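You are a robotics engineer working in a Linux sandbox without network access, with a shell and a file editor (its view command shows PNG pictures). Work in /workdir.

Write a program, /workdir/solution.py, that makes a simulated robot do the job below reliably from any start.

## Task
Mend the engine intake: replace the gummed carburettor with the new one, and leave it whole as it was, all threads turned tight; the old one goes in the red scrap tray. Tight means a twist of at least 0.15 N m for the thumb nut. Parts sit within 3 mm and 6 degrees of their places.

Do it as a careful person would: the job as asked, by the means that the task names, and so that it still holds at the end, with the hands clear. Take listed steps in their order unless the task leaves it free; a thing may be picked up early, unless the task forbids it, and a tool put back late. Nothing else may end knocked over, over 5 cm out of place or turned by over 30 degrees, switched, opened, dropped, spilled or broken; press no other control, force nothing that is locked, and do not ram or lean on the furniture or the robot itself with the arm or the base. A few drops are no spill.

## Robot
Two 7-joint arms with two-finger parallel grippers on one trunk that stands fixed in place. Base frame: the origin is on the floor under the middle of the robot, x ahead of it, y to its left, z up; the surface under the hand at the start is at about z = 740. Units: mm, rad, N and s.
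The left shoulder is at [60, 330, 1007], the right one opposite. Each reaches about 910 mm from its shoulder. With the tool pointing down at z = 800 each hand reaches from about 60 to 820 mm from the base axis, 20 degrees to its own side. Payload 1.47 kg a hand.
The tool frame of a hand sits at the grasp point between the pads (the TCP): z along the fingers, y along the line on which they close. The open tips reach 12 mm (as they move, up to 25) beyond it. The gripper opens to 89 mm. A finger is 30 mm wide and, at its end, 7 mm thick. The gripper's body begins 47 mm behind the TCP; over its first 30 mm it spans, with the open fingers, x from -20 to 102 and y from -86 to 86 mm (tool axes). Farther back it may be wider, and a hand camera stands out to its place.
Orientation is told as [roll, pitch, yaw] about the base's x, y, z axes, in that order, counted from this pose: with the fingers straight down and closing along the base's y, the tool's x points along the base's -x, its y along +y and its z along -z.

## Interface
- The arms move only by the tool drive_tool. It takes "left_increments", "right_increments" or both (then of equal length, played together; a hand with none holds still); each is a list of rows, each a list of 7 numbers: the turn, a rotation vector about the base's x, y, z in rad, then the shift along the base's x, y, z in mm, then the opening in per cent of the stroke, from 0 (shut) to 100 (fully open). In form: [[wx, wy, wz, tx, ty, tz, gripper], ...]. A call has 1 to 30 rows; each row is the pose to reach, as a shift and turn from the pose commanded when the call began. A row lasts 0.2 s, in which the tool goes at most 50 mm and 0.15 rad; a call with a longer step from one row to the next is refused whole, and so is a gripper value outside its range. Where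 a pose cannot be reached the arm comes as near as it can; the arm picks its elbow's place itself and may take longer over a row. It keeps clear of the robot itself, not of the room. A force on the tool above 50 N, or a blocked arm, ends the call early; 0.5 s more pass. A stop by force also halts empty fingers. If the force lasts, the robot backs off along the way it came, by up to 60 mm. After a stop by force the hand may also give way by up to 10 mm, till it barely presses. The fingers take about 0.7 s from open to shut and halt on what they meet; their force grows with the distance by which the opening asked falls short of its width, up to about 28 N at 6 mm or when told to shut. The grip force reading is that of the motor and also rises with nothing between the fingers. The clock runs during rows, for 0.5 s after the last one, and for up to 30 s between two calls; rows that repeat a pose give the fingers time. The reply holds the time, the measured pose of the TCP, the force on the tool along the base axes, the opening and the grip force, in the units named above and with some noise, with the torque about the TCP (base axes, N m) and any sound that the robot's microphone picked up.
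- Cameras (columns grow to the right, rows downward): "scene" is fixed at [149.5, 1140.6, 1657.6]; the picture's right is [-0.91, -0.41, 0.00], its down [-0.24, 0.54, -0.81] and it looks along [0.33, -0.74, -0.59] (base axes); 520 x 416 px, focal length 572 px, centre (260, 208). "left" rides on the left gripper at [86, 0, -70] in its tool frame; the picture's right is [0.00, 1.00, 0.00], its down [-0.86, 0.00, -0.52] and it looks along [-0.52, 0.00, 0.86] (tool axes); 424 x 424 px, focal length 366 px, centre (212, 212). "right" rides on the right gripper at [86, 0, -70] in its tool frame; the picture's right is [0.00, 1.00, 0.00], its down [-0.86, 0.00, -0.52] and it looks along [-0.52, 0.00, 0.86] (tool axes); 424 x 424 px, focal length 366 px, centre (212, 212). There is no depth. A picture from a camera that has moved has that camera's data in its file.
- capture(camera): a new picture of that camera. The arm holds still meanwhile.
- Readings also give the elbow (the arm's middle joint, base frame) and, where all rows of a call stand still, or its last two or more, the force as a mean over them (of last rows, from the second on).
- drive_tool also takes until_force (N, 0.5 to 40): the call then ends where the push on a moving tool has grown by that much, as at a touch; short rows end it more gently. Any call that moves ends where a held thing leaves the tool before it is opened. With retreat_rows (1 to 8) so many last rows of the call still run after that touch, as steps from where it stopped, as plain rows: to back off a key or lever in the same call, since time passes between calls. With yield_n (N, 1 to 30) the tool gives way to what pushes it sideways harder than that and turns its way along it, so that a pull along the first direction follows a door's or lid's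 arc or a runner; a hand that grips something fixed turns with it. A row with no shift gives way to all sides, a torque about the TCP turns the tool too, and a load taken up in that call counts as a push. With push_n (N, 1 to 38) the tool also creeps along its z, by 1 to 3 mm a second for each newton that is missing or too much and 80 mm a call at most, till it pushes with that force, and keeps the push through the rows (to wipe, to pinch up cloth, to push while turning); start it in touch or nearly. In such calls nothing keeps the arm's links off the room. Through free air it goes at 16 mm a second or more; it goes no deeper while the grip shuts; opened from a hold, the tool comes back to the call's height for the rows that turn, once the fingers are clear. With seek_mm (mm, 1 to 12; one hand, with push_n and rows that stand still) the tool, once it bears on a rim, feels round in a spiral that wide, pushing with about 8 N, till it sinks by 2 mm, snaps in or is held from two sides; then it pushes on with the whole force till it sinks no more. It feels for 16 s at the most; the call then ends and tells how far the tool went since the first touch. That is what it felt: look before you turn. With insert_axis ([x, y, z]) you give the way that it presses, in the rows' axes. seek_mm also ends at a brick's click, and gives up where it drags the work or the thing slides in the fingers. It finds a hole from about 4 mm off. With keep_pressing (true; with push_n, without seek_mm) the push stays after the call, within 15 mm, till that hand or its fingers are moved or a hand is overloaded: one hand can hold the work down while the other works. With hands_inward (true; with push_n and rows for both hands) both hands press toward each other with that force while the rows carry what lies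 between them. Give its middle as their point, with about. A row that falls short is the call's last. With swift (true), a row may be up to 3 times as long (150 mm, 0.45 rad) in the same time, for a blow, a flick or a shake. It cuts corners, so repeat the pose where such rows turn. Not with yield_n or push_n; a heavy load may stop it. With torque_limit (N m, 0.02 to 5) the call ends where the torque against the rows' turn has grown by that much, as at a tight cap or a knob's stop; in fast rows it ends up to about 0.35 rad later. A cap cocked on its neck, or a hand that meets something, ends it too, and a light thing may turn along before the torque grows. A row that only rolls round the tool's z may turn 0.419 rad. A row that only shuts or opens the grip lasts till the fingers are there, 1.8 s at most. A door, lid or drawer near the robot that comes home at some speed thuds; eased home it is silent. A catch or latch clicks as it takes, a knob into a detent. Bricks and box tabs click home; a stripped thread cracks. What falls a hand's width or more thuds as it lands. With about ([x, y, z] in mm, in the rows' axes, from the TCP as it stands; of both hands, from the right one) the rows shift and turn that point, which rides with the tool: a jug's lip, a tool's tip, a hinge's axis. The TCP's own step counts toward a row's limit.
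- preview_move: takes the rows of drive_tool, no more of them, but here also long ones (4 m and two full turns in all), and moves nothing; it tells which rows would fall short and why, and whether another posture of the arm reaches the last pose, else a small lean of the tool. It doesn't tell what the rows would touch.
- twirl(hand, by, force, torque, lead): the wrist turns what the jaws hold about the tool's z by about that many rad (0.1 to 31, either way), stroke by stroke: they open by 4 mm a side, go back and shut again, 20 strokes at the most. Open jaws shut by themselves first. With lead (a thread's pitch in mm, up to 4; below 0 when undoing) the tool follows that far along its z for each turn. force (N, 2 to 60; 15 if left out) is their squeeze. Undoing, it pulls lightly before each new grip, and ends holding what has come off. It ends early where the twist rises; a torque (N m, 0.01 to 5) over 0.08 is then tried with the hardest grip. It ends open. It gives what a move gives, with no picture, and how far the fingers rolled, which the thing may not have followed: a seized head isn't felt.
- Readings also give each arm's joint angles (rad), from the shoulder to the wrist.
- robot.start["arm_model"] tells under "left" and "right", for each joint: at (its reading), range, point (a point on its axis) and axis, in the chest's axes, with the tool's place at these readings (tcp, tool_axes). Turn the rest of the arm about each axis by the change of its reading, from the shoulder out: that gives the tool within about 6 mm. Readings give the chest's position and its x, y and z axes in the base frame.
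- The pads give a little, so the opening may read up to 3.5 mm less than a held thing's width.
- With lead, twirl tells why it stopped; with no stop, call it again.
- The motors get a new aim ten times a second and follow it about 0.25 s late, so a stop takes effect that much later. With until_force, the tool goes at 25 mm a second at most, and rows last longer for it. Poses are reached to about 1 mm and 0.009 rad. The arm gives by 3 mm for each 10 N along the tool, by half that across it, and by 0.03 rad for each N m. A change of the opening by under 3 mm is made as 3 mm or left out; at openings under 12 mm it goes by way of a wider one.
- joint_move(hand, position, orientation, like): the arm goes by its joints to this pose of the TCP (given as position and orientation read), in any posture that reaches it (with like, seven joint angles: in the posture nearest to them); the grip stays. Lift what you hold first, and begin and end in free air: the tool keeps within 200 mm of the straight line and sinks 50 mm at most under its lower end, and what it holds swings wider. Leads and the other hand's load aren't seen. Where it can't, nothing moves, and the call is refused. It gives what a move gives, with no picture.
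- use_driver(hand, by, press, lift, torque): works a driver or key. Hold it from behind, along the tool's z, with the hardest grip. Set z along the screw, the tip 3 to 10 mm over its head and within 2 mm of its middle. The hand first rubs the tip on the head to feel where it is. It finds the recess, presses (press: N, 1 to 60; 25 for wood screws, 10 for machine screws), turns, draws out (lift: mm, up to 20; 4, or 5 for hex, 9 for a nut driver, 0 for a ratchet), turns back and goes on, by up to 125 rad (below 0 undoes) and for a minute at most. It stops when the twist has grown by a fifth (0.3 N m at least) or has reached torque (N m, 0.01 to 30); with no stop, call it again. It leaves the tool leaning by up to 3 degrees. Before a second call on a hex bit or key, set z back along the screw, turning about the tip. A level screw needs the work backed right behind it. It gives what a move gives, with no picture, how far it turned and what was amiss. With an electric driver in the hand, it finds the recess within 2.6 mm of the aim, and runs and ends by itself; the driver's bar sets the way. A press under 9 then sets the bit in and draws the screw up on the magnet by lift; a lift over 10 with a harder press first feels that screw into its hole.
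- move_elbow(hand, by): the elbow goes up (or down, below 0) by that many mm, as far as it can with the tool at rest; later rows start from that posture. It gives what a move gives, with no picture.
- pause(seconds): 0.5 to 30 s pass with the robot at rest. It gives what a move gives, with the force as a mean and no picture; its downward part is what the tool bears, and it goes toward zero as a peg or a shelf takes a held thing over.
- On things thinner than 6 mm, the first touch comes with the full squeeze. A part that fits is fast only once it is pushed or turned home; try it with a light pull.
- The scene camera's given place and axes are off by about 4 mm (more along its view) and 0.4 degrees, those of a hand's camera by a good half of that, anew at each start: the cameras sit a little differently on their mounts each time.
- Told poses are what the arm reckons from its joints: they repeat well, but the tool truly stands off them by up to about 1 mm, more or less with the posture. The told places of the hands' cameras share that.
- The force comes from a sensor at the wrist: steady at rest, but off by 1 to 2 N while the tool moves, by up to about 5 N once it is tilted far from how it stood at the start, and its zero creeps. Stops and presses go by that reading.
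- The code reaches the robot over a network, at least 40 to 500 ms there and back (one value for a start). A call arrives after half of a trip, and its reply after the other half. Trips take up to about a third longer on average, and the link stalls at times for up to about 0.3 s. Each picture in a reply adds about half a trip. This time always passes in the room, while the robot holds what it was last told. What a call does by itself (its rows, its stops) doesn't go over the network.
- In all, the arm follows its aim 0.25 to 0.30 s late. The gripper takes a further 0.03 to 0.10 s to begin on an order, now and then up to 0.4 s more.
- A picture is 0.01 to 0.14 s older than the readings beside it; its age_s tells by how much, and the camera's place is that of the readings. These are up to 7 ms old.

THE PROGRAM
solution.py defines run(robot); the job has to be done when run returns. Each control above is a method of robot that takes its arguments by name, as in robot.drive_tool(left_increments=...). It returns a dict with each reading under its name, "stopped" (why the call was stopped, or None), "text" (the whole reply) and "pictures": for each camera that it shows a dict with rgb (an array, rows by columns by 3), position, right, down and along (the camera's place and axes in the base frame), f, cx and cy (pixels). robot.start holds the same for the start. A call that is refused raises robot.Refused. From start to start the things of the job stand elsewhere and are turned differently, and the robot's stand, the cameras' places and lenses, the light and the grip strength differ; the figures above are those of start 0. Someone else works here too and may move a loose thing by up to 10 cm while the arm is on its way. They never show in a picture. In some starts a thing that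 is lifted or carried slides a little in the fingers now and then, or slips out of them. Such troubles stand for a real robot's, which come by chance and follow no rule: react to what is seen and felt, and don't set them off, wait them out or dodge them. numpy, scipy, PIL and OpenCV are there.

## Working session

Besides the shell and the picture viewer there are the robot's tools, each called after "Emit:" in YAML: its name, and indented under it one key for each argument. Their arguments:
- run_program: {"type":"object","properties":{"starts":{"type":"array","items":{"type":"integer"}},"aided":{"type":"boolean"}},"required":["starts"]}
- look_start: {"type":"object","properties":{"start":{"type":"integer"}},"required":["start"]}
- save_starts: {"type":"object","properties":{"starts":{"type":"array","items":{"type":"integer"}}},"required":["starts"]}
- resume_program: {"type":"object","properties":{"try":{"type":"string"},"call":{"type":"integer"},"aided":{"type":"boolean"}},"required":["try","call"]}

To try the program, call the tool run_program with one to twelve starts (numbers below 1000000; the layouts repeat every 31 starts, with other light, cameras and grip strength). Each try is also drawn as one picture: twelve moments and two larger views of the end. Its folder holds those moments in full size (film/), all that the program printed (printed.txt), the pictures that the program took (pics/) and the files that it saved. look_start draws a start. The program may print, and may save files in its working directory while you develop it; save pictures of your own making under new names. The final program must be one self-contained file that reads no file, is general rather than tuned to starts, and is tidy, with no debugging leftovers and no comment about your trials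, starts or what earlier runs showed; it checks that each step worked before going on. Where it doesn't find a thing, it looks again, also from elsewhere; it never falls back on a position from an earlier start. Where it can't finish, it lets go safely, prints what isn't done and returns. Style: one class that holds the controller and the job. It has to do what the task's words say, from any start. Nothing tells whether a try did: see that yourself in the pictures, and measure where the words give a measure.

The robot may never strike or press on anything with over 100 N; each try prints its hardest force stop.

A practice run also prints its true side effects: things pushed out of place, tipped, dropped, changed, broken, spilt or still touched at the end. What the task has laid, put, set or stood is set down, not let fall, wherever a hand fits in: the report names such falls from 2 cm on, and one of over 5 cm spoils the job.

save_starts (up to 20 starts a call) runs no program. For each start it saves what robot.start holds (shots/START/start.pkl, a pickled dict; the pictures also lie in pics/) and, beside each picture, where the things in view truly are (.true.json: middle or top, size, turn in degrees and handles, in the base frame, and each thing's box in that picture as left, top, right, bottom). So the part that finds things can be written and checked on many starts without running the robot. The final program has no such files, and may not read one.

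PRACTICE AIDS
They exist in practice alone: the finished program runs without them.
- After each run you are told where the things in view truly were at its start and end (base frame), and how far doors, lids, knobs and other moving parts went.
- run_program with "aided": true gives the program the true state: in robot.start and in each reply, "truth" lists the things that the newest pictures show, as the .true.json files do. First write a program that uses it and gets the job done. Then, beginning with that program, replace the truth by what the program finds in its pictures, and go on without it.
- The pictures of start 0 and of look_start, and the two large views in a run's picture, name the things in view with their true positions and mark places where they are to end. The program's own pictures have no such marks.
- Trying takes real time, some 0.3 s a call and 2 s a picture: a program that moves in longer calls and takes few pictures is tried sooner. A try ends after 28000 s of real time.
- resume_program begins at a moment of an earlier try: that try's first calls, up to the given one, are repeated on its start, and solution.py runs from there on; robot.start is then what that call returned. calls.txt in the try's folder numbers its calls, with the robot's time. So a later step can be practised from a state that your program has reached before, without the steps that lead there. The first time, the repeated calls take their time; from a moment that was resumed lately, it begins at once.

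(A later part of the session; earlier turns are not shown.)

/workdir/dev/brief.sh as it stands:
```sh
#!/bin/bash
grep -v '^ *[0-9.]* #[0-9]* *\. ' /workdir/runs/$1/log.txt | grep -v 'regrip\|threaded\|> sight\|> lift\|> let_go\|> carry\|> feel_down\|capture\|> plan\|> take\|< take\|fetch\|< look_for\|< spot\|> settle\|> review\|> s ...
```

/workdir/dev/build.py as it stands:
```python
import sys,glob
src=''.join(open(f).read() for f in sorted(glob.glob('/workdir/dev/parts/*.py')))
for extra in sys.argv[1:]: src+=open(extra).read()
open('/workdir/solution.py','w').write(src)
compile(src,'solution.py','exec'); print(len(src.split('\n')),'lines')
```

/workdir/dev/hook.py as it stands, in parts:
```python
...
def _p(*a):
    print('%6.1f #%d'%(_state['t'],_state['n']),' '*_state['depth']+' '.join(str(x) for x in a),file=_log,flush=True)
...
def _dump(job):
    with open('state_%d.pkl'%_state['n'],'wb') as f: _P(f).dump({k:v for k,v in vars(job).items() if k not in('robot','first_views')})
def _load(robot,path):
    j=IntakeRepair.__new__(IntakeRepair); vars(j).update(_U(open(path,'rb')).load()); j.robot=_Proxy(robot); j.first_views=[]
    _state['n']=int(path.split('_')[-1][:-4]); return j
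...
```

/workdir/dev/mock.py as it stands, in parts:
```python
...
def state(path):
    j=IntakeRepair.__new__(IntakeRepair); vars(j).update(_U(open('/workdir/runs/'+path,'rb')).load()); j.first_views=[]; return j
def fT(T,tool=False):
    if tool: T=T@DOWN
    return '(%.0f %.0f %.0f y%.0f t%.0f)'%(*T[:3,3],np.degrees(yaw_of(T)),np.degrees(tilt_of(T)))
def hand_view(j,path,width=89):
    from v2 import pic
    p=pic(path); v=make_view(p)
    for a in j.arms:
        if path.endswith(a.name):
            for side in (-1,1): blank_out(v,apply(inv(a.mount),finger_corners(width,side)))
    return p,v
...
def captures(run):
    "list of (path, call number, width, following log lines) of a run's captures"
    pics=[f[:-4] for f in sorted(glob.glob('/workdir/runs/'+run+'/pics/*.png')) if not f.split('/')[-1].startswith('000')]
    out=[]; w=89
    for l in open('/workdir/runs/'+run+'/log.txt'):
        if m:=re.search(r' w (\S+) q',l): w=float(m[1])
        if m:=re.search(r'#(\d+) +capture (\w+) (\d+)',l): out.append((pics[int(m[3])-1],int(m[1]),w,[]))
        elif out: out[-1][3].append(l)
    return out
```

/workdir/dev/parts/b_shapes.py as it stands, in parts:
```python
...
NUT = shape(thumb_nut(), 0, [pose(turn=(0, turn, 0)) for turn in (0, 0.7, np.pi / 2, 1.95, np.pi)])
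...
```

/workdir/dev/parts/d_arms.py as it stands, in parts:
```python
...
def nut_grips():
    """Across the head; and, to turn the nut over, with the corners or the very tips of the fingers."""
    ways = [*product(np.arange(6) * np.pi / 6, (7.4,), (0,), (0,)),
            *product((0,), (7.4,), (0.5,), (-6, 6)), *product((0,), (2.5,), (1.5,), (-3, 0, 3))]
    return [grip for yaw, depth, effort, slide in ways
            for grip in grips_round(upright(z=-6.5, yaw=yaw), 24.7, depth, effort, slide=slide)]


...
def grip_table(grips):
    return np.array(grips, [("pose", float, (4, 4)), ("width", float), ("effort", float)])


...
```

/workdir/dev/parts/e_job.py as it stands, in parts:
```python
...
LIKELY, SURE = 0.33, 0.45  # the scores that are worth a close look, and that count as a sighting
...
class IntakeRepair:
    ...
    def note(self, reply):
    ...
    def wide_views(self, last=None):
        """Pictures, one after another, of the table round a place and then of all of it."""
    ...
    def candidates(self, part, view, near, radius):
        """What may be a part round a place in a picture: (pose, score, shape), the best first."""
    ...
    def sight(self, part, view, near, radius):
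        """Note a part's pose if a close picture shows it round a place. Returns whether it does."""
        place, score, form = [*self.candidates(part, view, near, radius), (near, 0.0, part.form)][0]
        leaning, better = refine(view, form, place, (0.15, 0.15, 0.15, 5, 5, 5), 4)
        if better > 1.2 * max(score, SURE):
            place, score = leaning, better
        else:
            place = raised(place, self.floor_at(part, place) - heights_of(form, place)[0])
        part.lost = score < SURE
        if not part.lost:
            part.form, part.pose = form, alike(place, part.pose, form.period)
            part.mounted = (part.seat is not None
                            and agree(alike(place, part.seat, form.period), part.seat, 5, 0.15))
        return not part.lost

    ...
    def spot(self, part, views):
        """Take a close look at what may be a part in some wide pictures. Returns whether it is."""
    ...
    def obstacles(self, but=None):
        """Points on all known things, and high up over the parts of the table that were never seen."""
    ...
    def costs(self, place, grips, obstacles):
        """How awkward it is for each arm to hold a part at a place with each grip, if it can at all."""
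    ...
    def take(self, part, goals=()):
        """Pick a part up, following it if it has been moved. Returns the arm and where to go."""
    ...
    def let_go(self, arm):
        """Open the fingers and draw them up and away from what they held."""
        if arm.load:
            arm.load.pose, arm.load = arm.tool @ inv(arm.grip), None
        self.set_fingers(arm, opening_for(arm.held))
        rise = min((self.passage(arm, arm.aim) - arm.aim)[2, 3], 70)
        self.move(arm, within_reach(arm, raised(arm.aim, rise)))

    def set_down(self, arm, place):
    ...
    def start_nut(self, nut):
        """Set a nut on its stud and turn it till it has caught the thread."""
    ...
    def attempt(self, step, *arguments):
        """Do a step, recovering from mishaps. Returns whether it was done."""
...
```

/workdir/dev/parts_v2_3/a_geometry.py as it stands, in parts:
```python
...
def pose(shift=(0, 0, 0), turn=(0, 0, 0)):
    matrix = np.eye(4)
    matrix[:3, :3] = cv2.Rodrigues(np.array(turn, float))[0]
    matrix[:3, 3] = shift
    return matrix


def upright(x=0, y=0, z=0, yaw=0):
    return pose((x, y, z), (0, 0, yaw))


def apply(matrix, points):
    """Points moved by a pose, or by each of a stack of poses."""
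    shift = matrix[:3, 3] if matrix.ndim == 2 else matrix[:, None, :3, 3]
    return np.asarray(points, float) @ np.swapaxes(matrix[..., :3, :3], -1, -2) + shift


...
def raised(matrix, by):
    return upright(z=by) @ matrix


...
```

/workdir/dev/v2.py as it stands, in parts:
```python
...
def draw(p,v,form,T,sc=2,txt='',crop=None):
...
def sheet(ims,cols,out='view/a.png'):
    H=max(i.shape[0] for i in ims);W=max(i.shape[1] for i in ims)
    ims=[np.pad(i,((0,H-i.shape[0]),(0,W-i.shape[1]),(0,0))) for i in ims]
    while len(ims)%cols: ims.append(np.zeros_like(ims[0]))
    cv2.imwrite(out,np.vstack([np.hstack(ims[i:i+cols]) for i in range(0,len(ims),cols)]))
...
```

View /workdir/runs/028_start20/film.png

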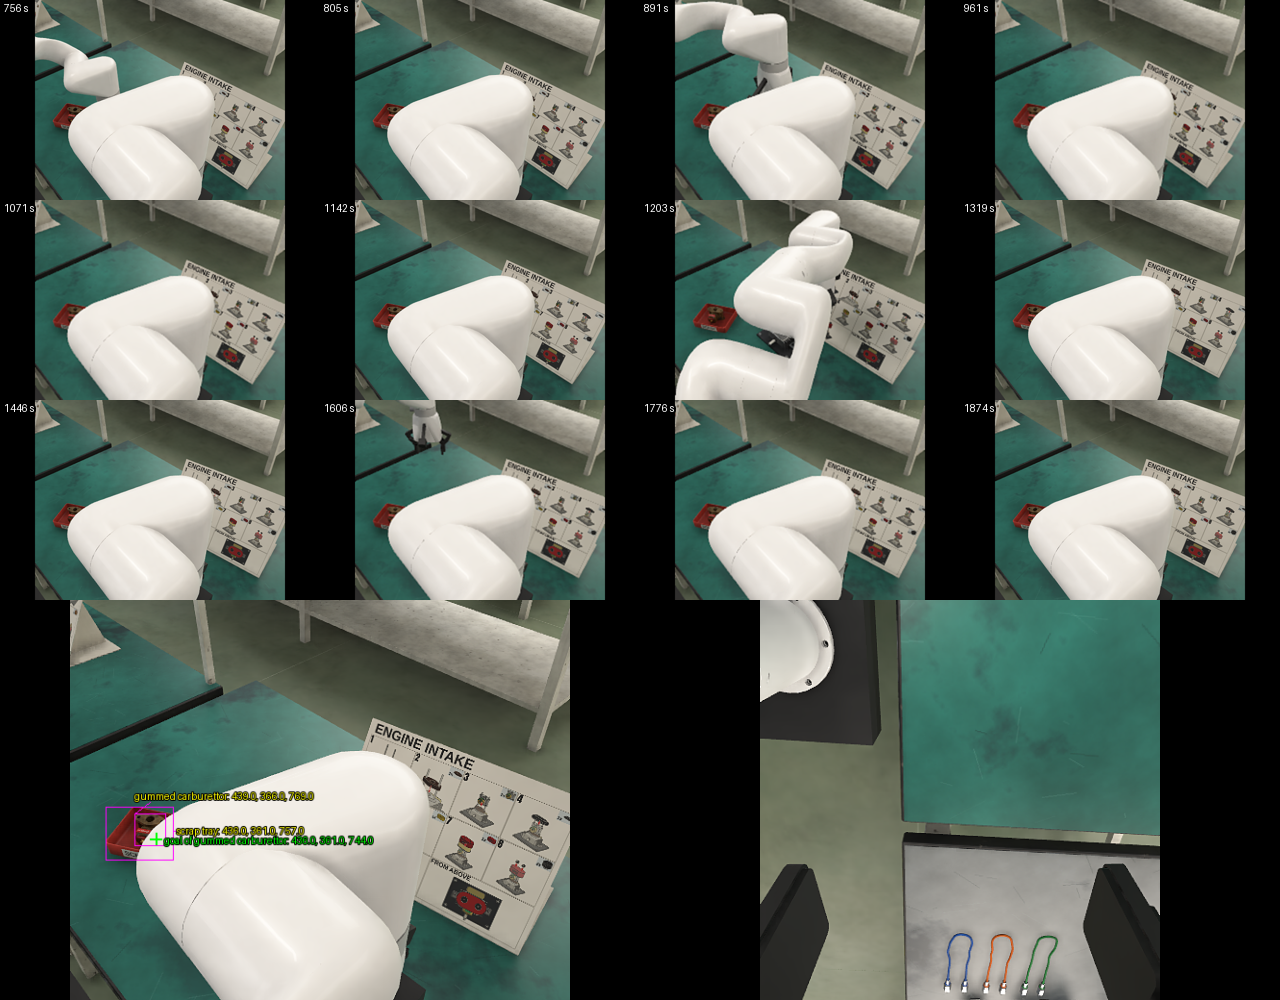

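```bash
cd /workdir/dev && cat /tmp/t8_0.txt /tmp/t8_1.txt | sort -n | sed 's/^\(.....\).*OLD/\1 OLD/; s/ \[[lr]\] \[[lr]\] \[[lr]\]//' | cut -c1-200; python3 - <<'E'
def sub(f,a,b):
    s=open('parts/'+f).read(); assert s.count(a)==1,(f,a,s.count(a)); open('parts/'+f,'w').write(s.replace(a,b))
sub('e_job.py','''        if better > 1.2 * max(score, SURE):
''','''        if better > 1.2 * max(score, SURE) and form is not NUT:
''')
E
cat > x15.py <<'E'
def run(robot):
    j=_load(robot,'/workdir/runs/025_start20/state_437.pkl')
    j.note(robot.start)
    for a in j.arms: a.aim=a.tool; a.opening=a.width
    for p in j.parts: p.checked=[]
    for p in j.nuts: p.grips=grip_table(nut_grips())
    try:
        if not j.spot(j.nuts[0],[next(j.wide_views(j.nuts[0].pose))]): return
        j.start_nut(j.nuts[0]); j.let_go(j.main)
    except Exception: _tb.print_exc(file=_log); print(_tb.format_exc()[-600:])
E
python3 build.py hook.py x15.py; sed -n '441,445p' ../runs/025_start20/calls.txt
```

```text
 0 l  OLD [l w72] NEW [l w72] CL 11.0s
 1 r  OLD [r w72 420,-40] [l w72] NEW [r w72 e0.0 10>10 r0 420,-40] [r w72] CL 22.5s
 2 r  OLD [r w72 430,160] [l w72] NEW [r w72] CL 19.8s
 3 l  OLD [l w72] NEW [l w70 e6.0 40>40 r0 420,-80] [l w72] CL 15.1s
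 4 r  OLD [r w72 500,-290] [l w72 e0.0 30>30 r0] NEW [r w72 e0.0 20>20 r0 500,-290] [r w72] CL 22.9s
 5 r  OLD [r w72 490,90] [l w72] NEW [l w72 520,80] [r w72] CL 17.5s
 6 r  OLD [r w72] NEW [r w72] CL 14.7s
 7 r  OLD [r w72] NEW [l w72 e0.0 20>20 r0 510,-290] [r w72] CL 13.6s
 8 l  OLD [l w72] NEW [l w72] CL 10.3s
 9 r  OLD [r w72 450,150] [l w72] NEW [l w72 450,150] [r w72] CL 22.9s
10 r  OLD [r w72] NEW [r w72 e0.0 10>10 r0 380,20] [r w72] CL 17.2s
11 r  OLD [r w72 420,-30] [l w72] NEW [l w72 e0.0 -20>-20 r0 390,-70] [r w72] CL 17.4s
12 r  OLD [r w72 420,160] [l w72] NEW [r w72] CL 23.6s
13 r  OLD [r w72] NEW [r w72 e0.0 10>10 r0 510,-80] [r w72] CL 15.4s
14 r  OLD [r w72 330,60] [l w72] NEW [r w72] CL 23.6s
15 r  OLD [r w72 380,-60] [l w72] NEW [r w72] CL 17.5s
16 r  OLD [r w72 430,80] [l w72] NEW [r w72] CL 13.8s
17 r  OLD [r w72 650,-290] [r w72 e2.0 40>40 r0] NEW [r w72] CL 16.1s
18 r  OLD [r w72 400,-60] [l w72] NEW [r w72] CL 17.8s
19 l  OLD [l w72] NEW [l w72] CL 14.4s
20 l  OLD [l w72] NEW [l w72] CL 10.7s
21 l  OLD [l w72] NEW [l w72] CL 15.6s
22 l  OLD [l w72] NEW [l w72] CL 9.5s
23 r  OLD [r w72] NEW [r w72] CL 10.9s
24 r  OLD [r w72 470,130] [l w72] NEW [l w72 470,130] [r w72] CL 19.2s
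25 l  OLD [l w72] NEW [l w72 e0.0 10>10 r0 530,-70] [l w72] CL 13.3s
26 l  OLD [l w72] NEW [l w72] CL 10.5s
27 r  OLD [r w72 460,140] [l w72] NEW [r w72] CL 18.7s
28 r  OLD [r w72 390,0] [l w72] NEW [r w72] CL 14.8s
29 r  OLD [r w72 520,80] [l w72] NEW [l w72 e0.0 -30>-30 r0 470,80] [r w72] CL 20.6s
30 r  OLD [r w72 470,130] [l w72] NEW [r w72] CL 20.1s
1645 lines
441 763.3 s joint_move
442 764.5 s drive_tool
443 765.5 s pause
444 765.6 s capture
445 779.3 s joint_move
```

Emit:
resume_program:
  try: "025_start20"
  call: 443

```text
start 20: the program ran to its end; ended at 785 s after 9 calls; force stops 0; side effects: none; picture: runs/029_start20/film.png
truly, at the start (base frame, mm): heat insulator middle [570.0, 80.0, 809.0], turned -90.0 degrees; new carburettor middle [709.0, 229.0, 765.0], turned -30.0 degrees; filter base middle [570.0, 80.0, 874.0], turned -90.0 degrees; air cleaner cover middle [570.0, 80.0, 891.0], turned -90.0 degrees; thumb nut middle [570.0, 107.0, 919.0], turned -90.0 degrees; thumb nut middle [570.0, 53.0, 919.0], turned -90.0 degrees; gummed carburettor middle [561.0, 80.0, 841.0], turned -90.0 degrees; red scrap tray top [436.0, 361.0, 744.0], turned -60.0 degrees
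truly, at the end (base frame, mm): heat insulator middle [570.0, 80.0, 809.0], turned -90.0 degrees; new carburettor middle [562.0, 80.0, 841.0], turned -90.0 degrees; filter base middle [570.0, 80.0, 874.0], turned -90.0 degrees; air cleaner cover middle [570.0, 80.0, 891.0], turned -90.0 degrees; thumb nut middle [389.0, -9.0, 749.0], turned -54.0 degrees; gummed carburettor middle [439.0, 366.0, 769.0], turned -58.0 degrees; red scrap tray top [436.0, 361.0, 744.0], turned -60.0 degrees; leaflet middle [766.0, -126.0, 873.0], turned -87.0 degrees; scrap tray middle [436.0, 361.0, 757.0], turned -60.0 degrees
```

```bash
cd /workdir; dev/brief.sh 029_start20 220 | head; ls runs/029_start20/pics/*.png; grep -n '#43[5-9]\|#44[0-3]' runs/025_start20/log.txt | cut -c1-250; grep '#43[89]' runs/028_start20/log.txt runs/027_start20/log.txt| cut -c1-250; cd dev; python3 - <<'E'
from v2 import *
fs=sorted(glob.glob('/workdir/runs/029_start20/pics/*.png'))[-2:]+sorted(glob.glob('/workdir/runs/028_start20/pics/*.png'))[3:7]
print(fs); sheet([cv2.imread(f) for f in fs],3,'/workdir/view/a.png')
E
```

```text
 772.1 #441  ~ cand first nut (619.9 -7.5 758.3 y-56.9 t40.1)0.36/0 (614.9 -8.5 751.2 y-76.8 t111.7)0.35/0 (613.8 1.9 751.1 y178.4 t111.7)0.31/0 (508.8 154.1 752.7 y179.7 t90.0)0.30/0 3.4s
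 772.1 #441  > look_for first nut (619.9 -7.5 758.3 y-56.9 t40.1)
 784.5 #446    ~ cand first nut (621.4 -0.0 740.0 y-36.9 t180.0)0.40/0 (583.9 18.6 758.6 y2.3 t0.0)0.36/0 (638.1 0.5 750.9 y3.7 t111.7)0.35/0 (627.6 0.3 756.7 y-9.7 t0.0)0.33/0 1.2s
 784.5 #446   < sight False (492.3 82.1 932.8 y58.9 t0.4) 
runs/029_start20/pics/502_left.png
runs/029_start20/pics/507_right.png
797: 750.7 #435       . drive l 2 {'until_force': 12} [380.1, 121.2, 794.5] [-0.002, -0.002, 1.045] F [0.0, 0.8, -0.6] T 0.01 w 24.8 q 0.04 -1.513 
798: 750.7 #435    < take [left,(571.0 53.9 934.1 y89.8 t0.0)]
799: 750.7 #435   < fetch [left,(571.0 53.9 934.1 y89.8 t0.0)]
800: 750.7 #435   > hold_over left (571.0 53.9 934.1 y162.2 t0.0) 7
801: 750.7 #435    > carry left (571.3 54.1 964.2 y-137.9 t179.8)
802: 756.0 #436     . drive l 20  [454.2, 95.1, 883.9] [0.0, 0.0, 2.756] F [0.1, 0.5, -0.7] T 0.01 w 24.8 q 0.002 0.15 
803: 758.6 #437     . drive l 20  [492.3, 81.8, 943.9] [0.004, 0.0, -2.639] F [0.1, 0.6, -0.3] T 0.0 w 0.0 q -0.045 1.019 ['heard: thud', 'stopped in row 10 (left hand): the held thing left the tool; the commanded pose is now the measured one']
804: 758.6 #437     !! carry the first thumb nut slipped out of the fingers
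805: 758.6 #437    !! hold_over the first thumb nut slipped out of the fingers
806: 758.6 #437   !! start_nut the first thumb nut slipped out of the fingers
807: 758.6 #437  !! screw_on the first thumb nut slipped out of the fingers
808: 758.6 #437 > recover
809: 758.6 #437  > let_go left
810: 759.7 #438   . drive l 1  [492.3, 81.7, 944.2] [0.004, 0.0, -2.639] F [0.3, 0.7, -0.1] T 0.0 w 44.8 q -0.044 1.019 
811: 761.1 #439   . drive l 3  [491.9, 81.9, 1014.1] [0.005, 0.001, -2.638] F [0.1, 0.5, -0.5] T 0.0 w 44.8 q -0.038 1.023 
812: 761.1 #439  > search first thumb nut
813: 761.1 #439   > look_for first thumb nut (571.1 80.9 928.1 y89.8 t0.0) 60 2
814: 762.0 #440    . drive l 1  [491.7, 81.9, 1039.7] [0.004, 0.001, -2.639] F [0.1, 0.6, -0.5] T 0.01 w 44.8 q -0.037 1.023 
815: 763.3 #441    . joint l 0  [598.9, 91.9, 1042.1] [0.0, 0.0, -2.74] F [0.0, 0.6, -0.1] T 0.01 w 44.8 q 0.0 0.819 
816: 764.5 #442    . drive l 1  [598.6, 92.4, 1042.1] [-0.002, -0.002, -2.744] F [-0.1, 0.6, -0.6] T 0.01 w 88.9 q 0.0 0.813 
817: 765.5 #443    . pause l 0  [598.6, 92.4, 1042.2] [0.0, -0.002, -2.744] F [0.1, 0.5, -0.5] T 0.01 w 88.9 q 0.0 0.813 
runs/028_start20/log.txt: 761.6 #438   . drive l 1  [536.6, 66.0, 956.4] [0.002, -0.002, -1.632] F [0.1, 0.4, -0.2] T 0.0 w 44.8 q -0.194 1.977 
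runs/028_start20/log.txt: 762.8 #439   . drive l 3  [536.7, 66.6, 1026.2] [0.002, -0.002, -1.632] F [0.2, 0.5, -0.4] T 0.01 w 44.8 q -0.192 1.983 
runs/028_start20/log.txt: 762.8 #439  > search first thumb nut
runs/028_start20/log.txt: 762.8 #439   > look_for first thumb nut (571.1 80.9 928.1 y89.8 t0.0) 60 2
runs/027_start20/log.txt: 759.7 #438   . drive l 1  [492.3, 81.7, 944.0] [0.004, 0.0, -2.639] F [0.3, 0.7, -0.1] T 0.0 w 44.8 q -0.044 1.019 
runs/027_start20/log.txt: 761.1 #439   . drive l 3  [491.9, 81.7, 1014.2] [0.005, 0.002, -2.637] F [0.1, 0.5, -0.5] T 0.0 w 44.8 q -0.038 1.023 
runs/027_start20/log.txt: 761.1 #439  > search first thumb nut
runs/027_start20/log.txt: 761.1 #439   > look_for first thumb nut (571.1 80.9 928.1 y89.8 t0.0) 60 2
['/workdir/runs/029_start20/pics/502_left.png', '/workdir/runs/029_start20/pics/507_right.png', '/workdir/runs/028_start20/pics/1014_left.png', '/workdir/runs/028_start20/pics/1018_left.png', '/workdir/runs/028_start20/pics/1023_right.png', '/workdir/runs/028_start20/pics/1027_right.png']
```

View /workdir/view/a.png

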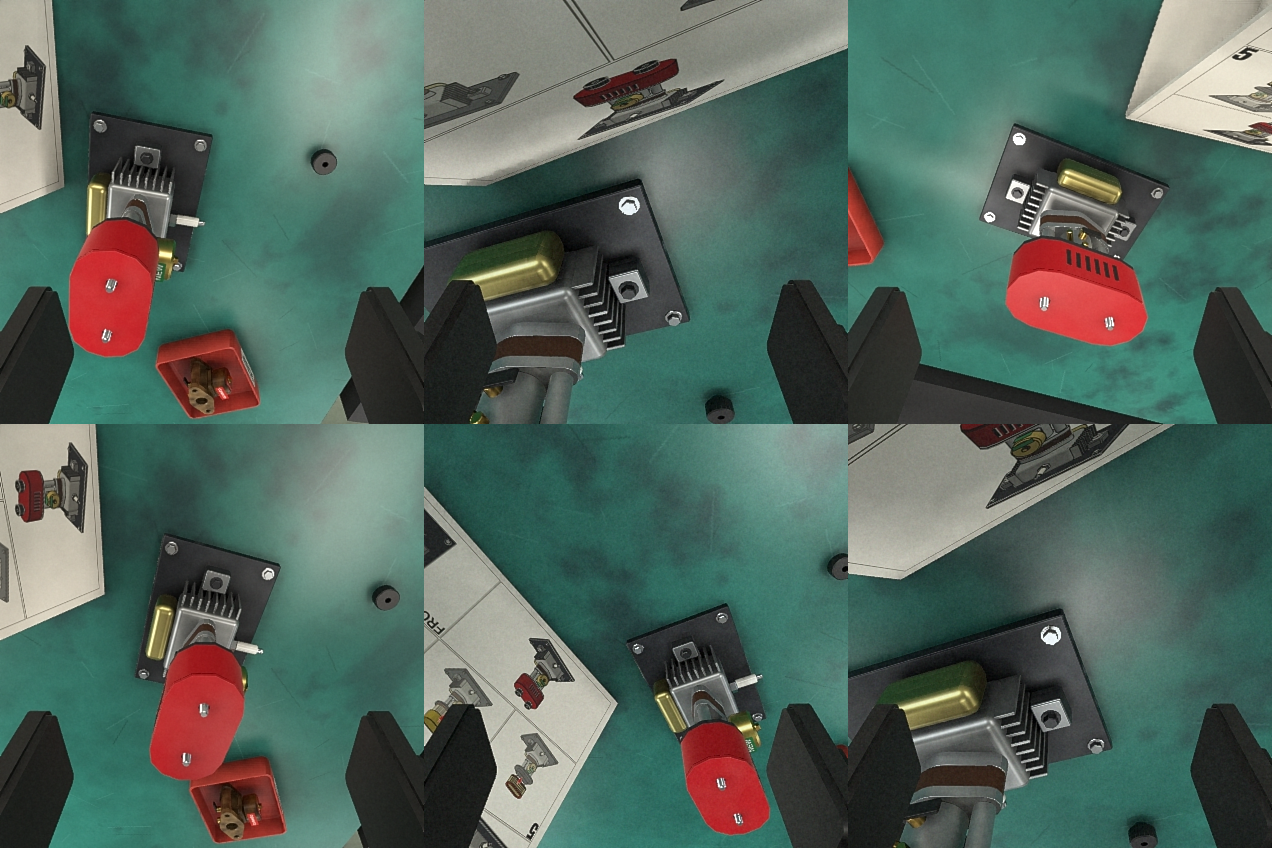

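```bash
cd /workdir/dev && cat > x15.py <<'E'
def _tip(j,nut,tilt):
    turn=pose(turn=(0,tilt,0)); rest=raised(turn,-apply(turn,NUT.corners)[:,2].min())
    def plan(part,goals):
        ob=j.obstacles(but=part); first=j.costs(part.pose,part.grips,ob)
        stops=[upright(400,100,j.table,y)@rest for y in np.arange(48)*np.pi/24]
        tot=first+np.array([j.costs(s,part.grips,ob) for s in stops])
        p,a,g=np.unravel_index(tot.argmin(),tot.shape); _p('tip cost',tot.min()); assert tot.min()<np.inf
        return j.arms[a],part.grips[g],stops[p]
    j.plan=plan
    try: j.set_down(*j.take(nut))
    finally: del j.plan
def run(robot):
    j=_load(robot,'/workdir/runs/025_start20/state_437.pkl')
    j.note(robot.start)
    for a in j.arms: a.aim=a.tool; a.opening=a.width; a.parked=False
    for p in j.parts: p.checked=[]
    for p in j.nuts: p.grips=grip_table(nut_grips())
    j.nuts[0].pose=None; nut=j.nuts[1]
    try:
        for t in (0.7,np.pi/2,2.7): _tip(j,nut,t)
        _p('FLIPPED'); _dump(j)
        j.attempt(j.start_nut,nut); j.let_go(j.main)
    except Exception: _tb.print_exc(file=_log); print(_tb.format_exc()[-600:])
E
cat > t28.py <<'E'
from mock import *
j=state('025_start20/state_437.pkl'); nut=j.nuts[1]; nut.grips=grip_table(nut_grips())
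for tilt in (0.7,np.pi/2,2.7):
    turn=pose(turn=(0,tilt,0)); rest=raised(turn,-apply(turn,NUT.corners)[:,2].min())
    ob=j.obstacles(but=nut); first=j.costs(nut.pose,nut.grips,ob)
    stops=[upright(400,100,j.table,y)@rest for y in np.arange(48)*np.pi/24]
    tot=first+np.array([j.costs(s,nut.grips,ob) for s in stops]); p,a,g=np.unravel_index(tot.argmin(),tot.shape); print(tot.min(),a,fT(nut.pose@nut.grips[g]['pose'],1),fT(stops[p]@nut.grips[g]['pose'],1)); nut.pose=stops[p]
E
python3 t28.py; python3 build.py hook.py x15.py; tail -2 ../runs/029_start20/calls.txt
```

```text
3.976480739929525 1 (388 -4 768 y-90 t20) (399 99 770 y-128 t20)
6.5852577025711945 1 (406 108 770 y-128 t20) (399 98 768 y-128 t30)
10.313456158640708 1 (410 113 773 y-128 t20) (393 91 769 y-128 t45)
1658 lines
451 784.5 s pause
452 784.5 s capture
```

Emit:
resume_program:
  try: "025_start20"
  call: 443

```text
start 20: the program ran to its end; ended at 1876 s after 609 calls; force stops 0; side effects: none; picture: runs/030_start20/film.png
truly, at the start (base frame, mm): heat insulator middle [570.0, 80.0, 809.0], turned -90.0 degrees; new carburettor middle [709.0, 229.0, 765.0], turned -30.0 degrees; filter base middle [570.0, 80.0, 874.0], turned -90.0 degrees; air cleaner cover middle [570.0, 80.0, 891.0], turned -90.0 degrees; thumb nut middle [570.0, 107.0, 919.0], turned -90.0 degrees; thumb nut middle [570.0, 53.0, 919.0], turned -90.0 degrees; gummed carburettor middle [561.0, 80.0, 841.0], turned -90.0 degrees; red scrap tray top [436.0, 361.0, 744.0], turned -60.0 degrees
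truly, at the end (base frame, mm): heat insulator middle [570.0, 80.0, 809.0], turned -90.0 degrees; new carburettor middle [562.0, 80.0, 841.0], turned -90.0 degrees; filter base middle [570.0, 80.0, 874.0], turned -90.0 degrees; air cleaner cover middle [570.0, 80.0, 891.0], turned -90.0 degrees; thumb nut middle [402.0, 105.0, 751.0], turned -78.0 degrees; gummed carburettor middle [439.0, 366.0, 769.0], turned -58.0 degrees; scrap tray middle [436.0, 361.0, 757.0], turned -60.0 degrees
Traceback (most recent call last):
  File "solution.py", line 1654, in run
    for t in (0.7,np.pi/2,2.7): _tip(j,nut,t)
                                ~~~~^^^^^^^^^
  File "solution.py", line 1644, in _tip
    try: j.set_down(*j.take(nut))
                     ~~~~~~^^^^^
  File "solution.py", line 1588, in f
    try: r=fn(self,*a,**k)
           ~~^^^^^^^^^^^^^
  File "solution.py", line 1157, in take
    raise RuntimeError(f"the {part.name} is never where it was seen")
RuntimeError: the second thumb nut is never where it was seen
```

```bash
cd /workdir; dev/brief.sh 030_start20 200 | head -48
```

```text
   0.0 #437  tip cost 3.976480739929525
 779.6 #442   ~ cand second nut (388.2 -9.9 759.5 y0.7 t0.0)0.82/0 (388.2 -9.9 759.5 y0.7 t0.0)0.82/0 (388.2 -9.9 759.5 y0.7 t0.0)0.82/0 (388.3 -9.9 759.4 y17.1 t0.0)0.82/0 0.5s
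 779.6 #442  < sight True (388.2 -9.9 758.1 y-89.8 t0.0) 
 787.0 #447 > set_down right (400.0 100.0 758.3 y-127.5 t40.1)
 793.4 #450  < feel_down -0.14
 796.6 #454   ~ cand second nut (396.7 99.2 756.8 y-132.1 t40.1)0.70/0 (396.8 99.3 757.1 y-133.2 t40.1)0.69/0 (397.7 106.7 755.4 y120.8 t40.1)0.42/0 (404.6 108.7 752.6 y52.6 t111.7)0.36/0 0.6s
 796.6 #454  < sight True (396.7 99.2 758.3 y-128.4 t40.1) 
 796.6 #454  tip cost 6.333865659441104
 806.3 #459   ~ cand second nut (396.1 97.8 757.8 y-132.7 t40.1)0.35/0 (395.5 99.0 758.2 y-132.0 t40.1)0.33/0 (401.8 97.7 757.7 y-36.1 t40.1)0.29/0 (402.8 104.2 758.5 y27.7 t40.1)0.23/0 0.5s
 806.3 #459  < sight False (396.7 99.2 758.3 y-128.4 t40.1) 
 806.3 #459  > search second nut
 817.0 #465    ~ cand second nut (396.2 99.8 757.9 y-130.3 t40.1)0.61/0 (396.4 100.1 758.1 y-132.7 t40.1)0.60/0 (518.4 160.4 739.7 y-90.0 t180.0)0.52/0 (391.5 104.6 752.5 y161.8 t90.0)0.48/0 2.6s
 817.0 #465    > look_for second nut (396.2 99.8 757.9 y-130.3 t40.1)
 825.1 #469      ~ cand second nut (398.5 101.6 758.1 y-129.8 t40.1)0.83/0 (398.5 101.6 758.1 y-130.0 t40.1)0.83/0 (398.5 101.6 758.2 y-129.4 t40.1)0.82/0 (404.8 102.1 758.5 y-46.6 t40.1)0.47/0 0.3s
 825.1 #469     < sight True (398.5 101.6 758.3 y-127.9 t40.1) 
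 825.1 #469  < search True
 825.1 #469  tip cost 6.31369373236897
 836.4 #475   ~ cand second nut (395.9 98.9 758.4 y-131.5 t40.1)0.38/0 (396.7 99.2 759.2 y-132.8 t40.1)0.38/0 (395.9 98.9 758.4 y-131.4 t40.1)0.37/0 (390.4 103.1 758.2 y-131.1 t40.1)0.27/0 0.3s
 836.4 #475  < sight False (398.5 101.6 758.3 y-127.9 t40.1) 
 836.4 #475  > search second nut
 845.3 #481    ~ cand second nut (398.6 101.8 758.3 y-128.3 t40.1)0.82/0 (398.9 101.6 758.4 y-122.1 t40.1)0.78/0 (399.0 101.6 758.4 y-121.1 t40.1)0.71/0 (405.3 102.6 758.6 y-35.6 t40.1)0.58/0 1.3s
 845.3 #481   > look_at_scene
 848.9 #483   < look_at_scene view
 848.9 #483    ~ cand second nut (891.7 757.3 758.4 y56.0 t40.1)0.42/0 (894.0 758.1 758.2 y-1.2 t0.0)0.40/0 (893.0 759.8 758.5 y73.7 t40.1)0.39/0 (625.8 760.8 758.5 y85.1 t40.1)0.32/0 1.2s
 848.9 #483    > look_for second nut (891.7 757.3 758.4 y56.0 t40.1)
 856.0 #487      ~ cand second nut (879.1 775.2 757.8 y-8.4 t0.0)0.24/0 (870.0 780.4 740.0 y0.0 t180.0)0.21/0 (864.4 780.3 740.0 y-21.6 t180.0)0.21/0 (856.0 780.4 739.7 y-26.6 t180.0)0.21/0 0.2s
 856.0 #487     < sight False (398.5 101.6 758.3 y-127.9 t40.1) 
 862.5 #492    ~ cand second nut (397.9 102.0 758.0 y-131.1 t40.1)0.77/0 (398.3 101.8 758.0 y-123.2 t40.1)0.71/0 (403.9 102.0 758.7 y-50.8 t40.1)0.54/0 (400.1 108.3 740.5 y0.0 t180.0)0.51/0 1.6s
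 871.9 #497    ~ cand second nut (397.2 99.1 757.9 y-133.3 t40.1)0.78/0 (573.6 -4.9 751.3 y-82.7 t111.7)0.45/0 (400.9 101.8 758.5 y24.8 t0.0)0.42/0 (393.1 96.0 752.6 y-137.5 t90.0)0.36/0 1.3s
 871.9 #497    > look_for second nut (573.6 -4.9 751.3 y-82.7 t111.7)
 880.6 #502      ~ cand second nut (618.4 -9.4 758.0 y-101.5 t40.1)0.36/0 (618.7 -11.0 751.0 y-90.4 t111.7)0.33/0 (619.0 -6.1 757.6 y-121.8 t40.1)0.32/0 (620.5 -9.2 758.1 y-57.4 t40.1)0.29/0 0.4s
 880.6 #502     < sight False (398.5 101.6 758.3 y-127.9 t40.1) 
 880.6 #502    > look_for second nut (523.9 1.8 752.2 y3.6 t90.0)
 887.7 #507      ~ cand second nut (557.7 17.8 764.0 y10.6 t0.0)0.35/0 (549.6 15.1 763.8 y-27.0 t0.0)0.32/0 (506.9 5.2 757.1 y-180.0 t111.7)0.31/0 (512.7 -5.7 764.3 y-126.8 t40.1)0.30/0 0.4s
 887.7 #507     < sight False (398.5 101.6 758.3 y-127.9 t40.1) 
 894.3 #512    ~ cand second nut (398.6 102.8 761.6 y-133.1 t40.1)0.69/0 (398.5 102.5 761.3 y-131.3 t40.1)0.69/0 (519.2 163.1 743.3 y90.0 t180.0)0.54/0 (403.3 107.7 762.0 y-2.7 t0.0)0.47/0 1.3s
 894.3 #512    > look_for second nut (519.2 163.1 743.3 y90.0 t180.0)
 902.9 #516      ~ cand second nut (523.3 173.9 757.3 y88.7 t111.7)0.29/0 (520.2 164.0 758.2 y-6.0 t90.0)0.28/0 (555.8 134.3 746.5 y-90.0 t180.0)0.25/0 (554.1 173.8 757.1 y88.2 t111.7)0.25/0 0.4s
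 902.9 #516     < sight False (398.5 101.6 758.3 y-127.9 t40.1) 
 909.8 #521      ~ cand second nut (521.3 162.5 745.2 y26.6 t180.0)0.43/0 (525.0 165.6 764.4 y68.4 t40.1)0.37/0 (520.3 162.1 746.0 y45.0 t180.0)0.37/0 (538.3 174.2 758.5 y94.3 t90.0)0.33/0 0.3s
 909.8 #521     < sight False (398.5 101.6 758.3 y-127.9 t40.1) 
 917.3 #526    ~ cand second nut (521.5 159.6 739.6 y0.0 t180.0)0.47/0 (697.6 -31.9 740.1 y0.0 t180.0)0.45/0 (521.5 159.7 739.6 y0.0 t180.0)0.45/0 (693.0 -29.5 758.2 y-7.5 t0.0)0.43/0 0.8s
 917.3 #526    > look_for second nut (697.6 -31.9 740.1 y0.0 t180.0)
 928.7 #531      ~ cand second nut (705.5 0.8 739.9 y-90.0 t180.0)0.41/0 (685.3 -30.5 739.9 y-90.0 t180.0)0.37/0 (703.0 -3.0 758.1 y-8.0 t0.0)0.36/0 (692.6 -0.2 758.8 y-0.2 t0.0)0.34/0 0.2s
 928.7 #531     < sight False (398.5 101.6 758.3 y-127.9 t40.1) 
 937.2 #536      ~ cand second nut (698.0 -21.2 740.2 y-14.0 t180.0)0.27/0 (715.3 -58.8 758.6 y0.8 t0.0)0.24/0 (688.8 -22.0 751.3 y-16.2 t111.7)0.24/0 (712.1 -76.3 758.4 y-6.4 t0.0)0.24/0 0.3s
 937.2 #536     < sight False (398.5 101.6 758.3 y-127.9 t40.1) 
 937.2 #536    > look_for second nut (995.4 54.0 758.0 y-2.8 t0.0)
```

```bash
cd /workdir/dev && cat > t22.py <<'E'
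from mock import *
from v2 import pic,sheet,draw
j=state('025_start20/state_437.pkl'); ims=[]; j.nuts[0].lost=True; nut=j.nuts[1]
for path,n,w,L in captures('030_start20'):
    if n in (454,459,469,475):
        p,v=hand_view(j,path,w); nut.pose=upright(397,99,740,np.radians(-128))@NUT.rests[1]
        T,s,_=j.candidates(nut,v,nut.pose,25)[0]; print(n,w,fT(T),s,fT(v.pose))
        im=draw(p,v,NUT,T,2,'%d %.2f'%(n,s)); ims.append(im[:848,:848])
sheet(ims,2,'/workdir/view/a.png')
E
python3 t22.py
```

```text
454 44.8 (410 103 758 y5 t40) 0.37480761676491386 (402 3 993 y91 t149)
459 44.8 (397 101 758 y-133 t40) 0.7256296472212409 (571 177 1110 y-137 t149)Traceback (most recent call last):
  File "/workdir/dev/t22.py", line 7, in <module>
    T,s,_=j.candidates(nut,v,nut.pose,25)[0]; print(n,w,fT(T),s,fT(v.pose))
          ~~~~~~~~~~~~~~~~~~~~~~~~~~~~~~~^^^
IndexError: list index out of range
```

View /workdir/view/a.png

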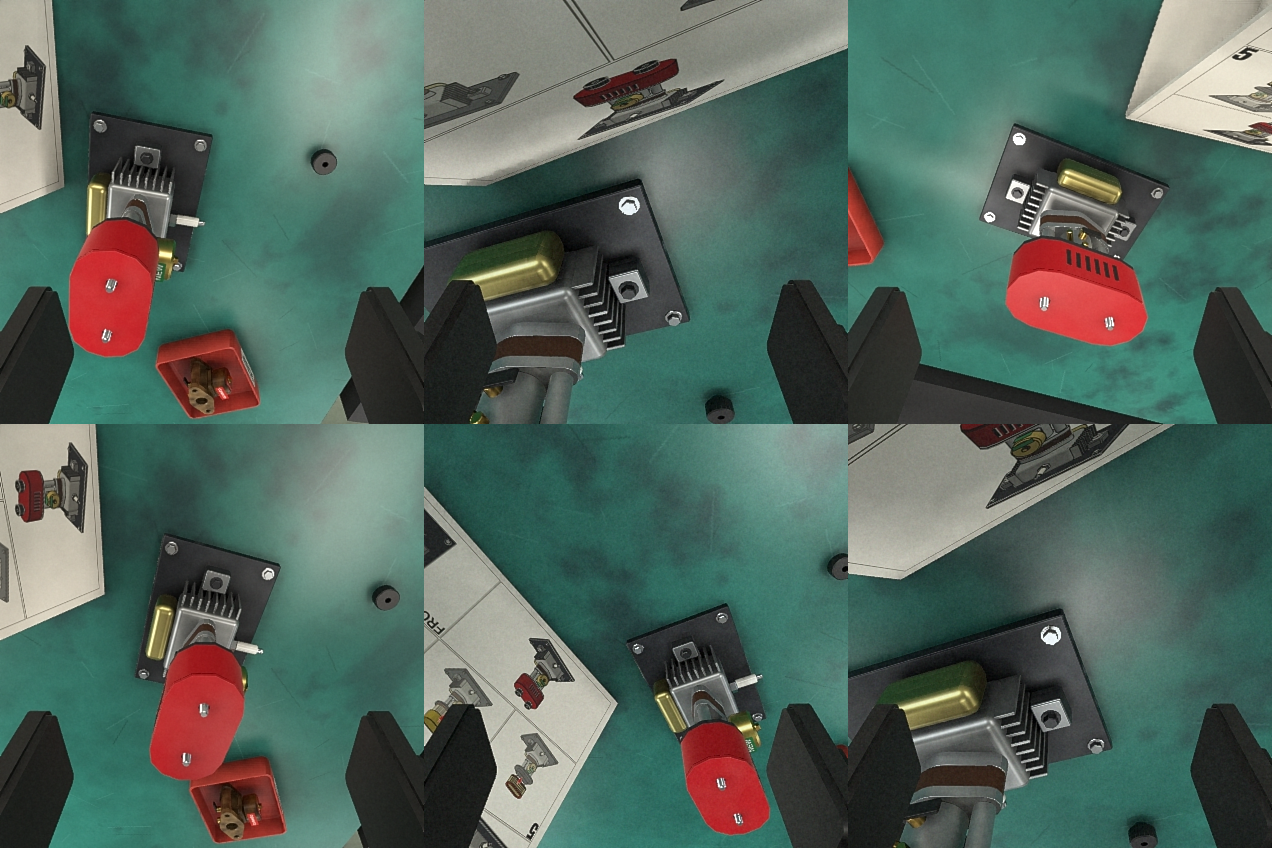

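```bash
cd /workdir/dev && sed -i "s#sorted(glob.glob('/workdir/runs/'+run+'/pics/\*.png'))#sorted(glob.glob('/workdir/runs/'+run+'/pics/*.png'),key=lambda f:int(f.split('/')[-1].split('_')[0]))#" mock.py && python3 t22.py
```

```text
454 44.8 (397 101 757 y-132 t40) 0.6920052799316794 (433 143 936 y-37 t169)
459 44.8 (397 100 758 y-133 t40) 0.3217955264785883 (468 190 857 y-34 t129)
469 88.9 (399 102 759 y-130 t40) 0.8359211155172617 (416 -10 943 y-173 t149)
475 44.8 (397 101 759 y-133 t40) 0.3878500617078286 (469 193 856 y-36 t129)
```

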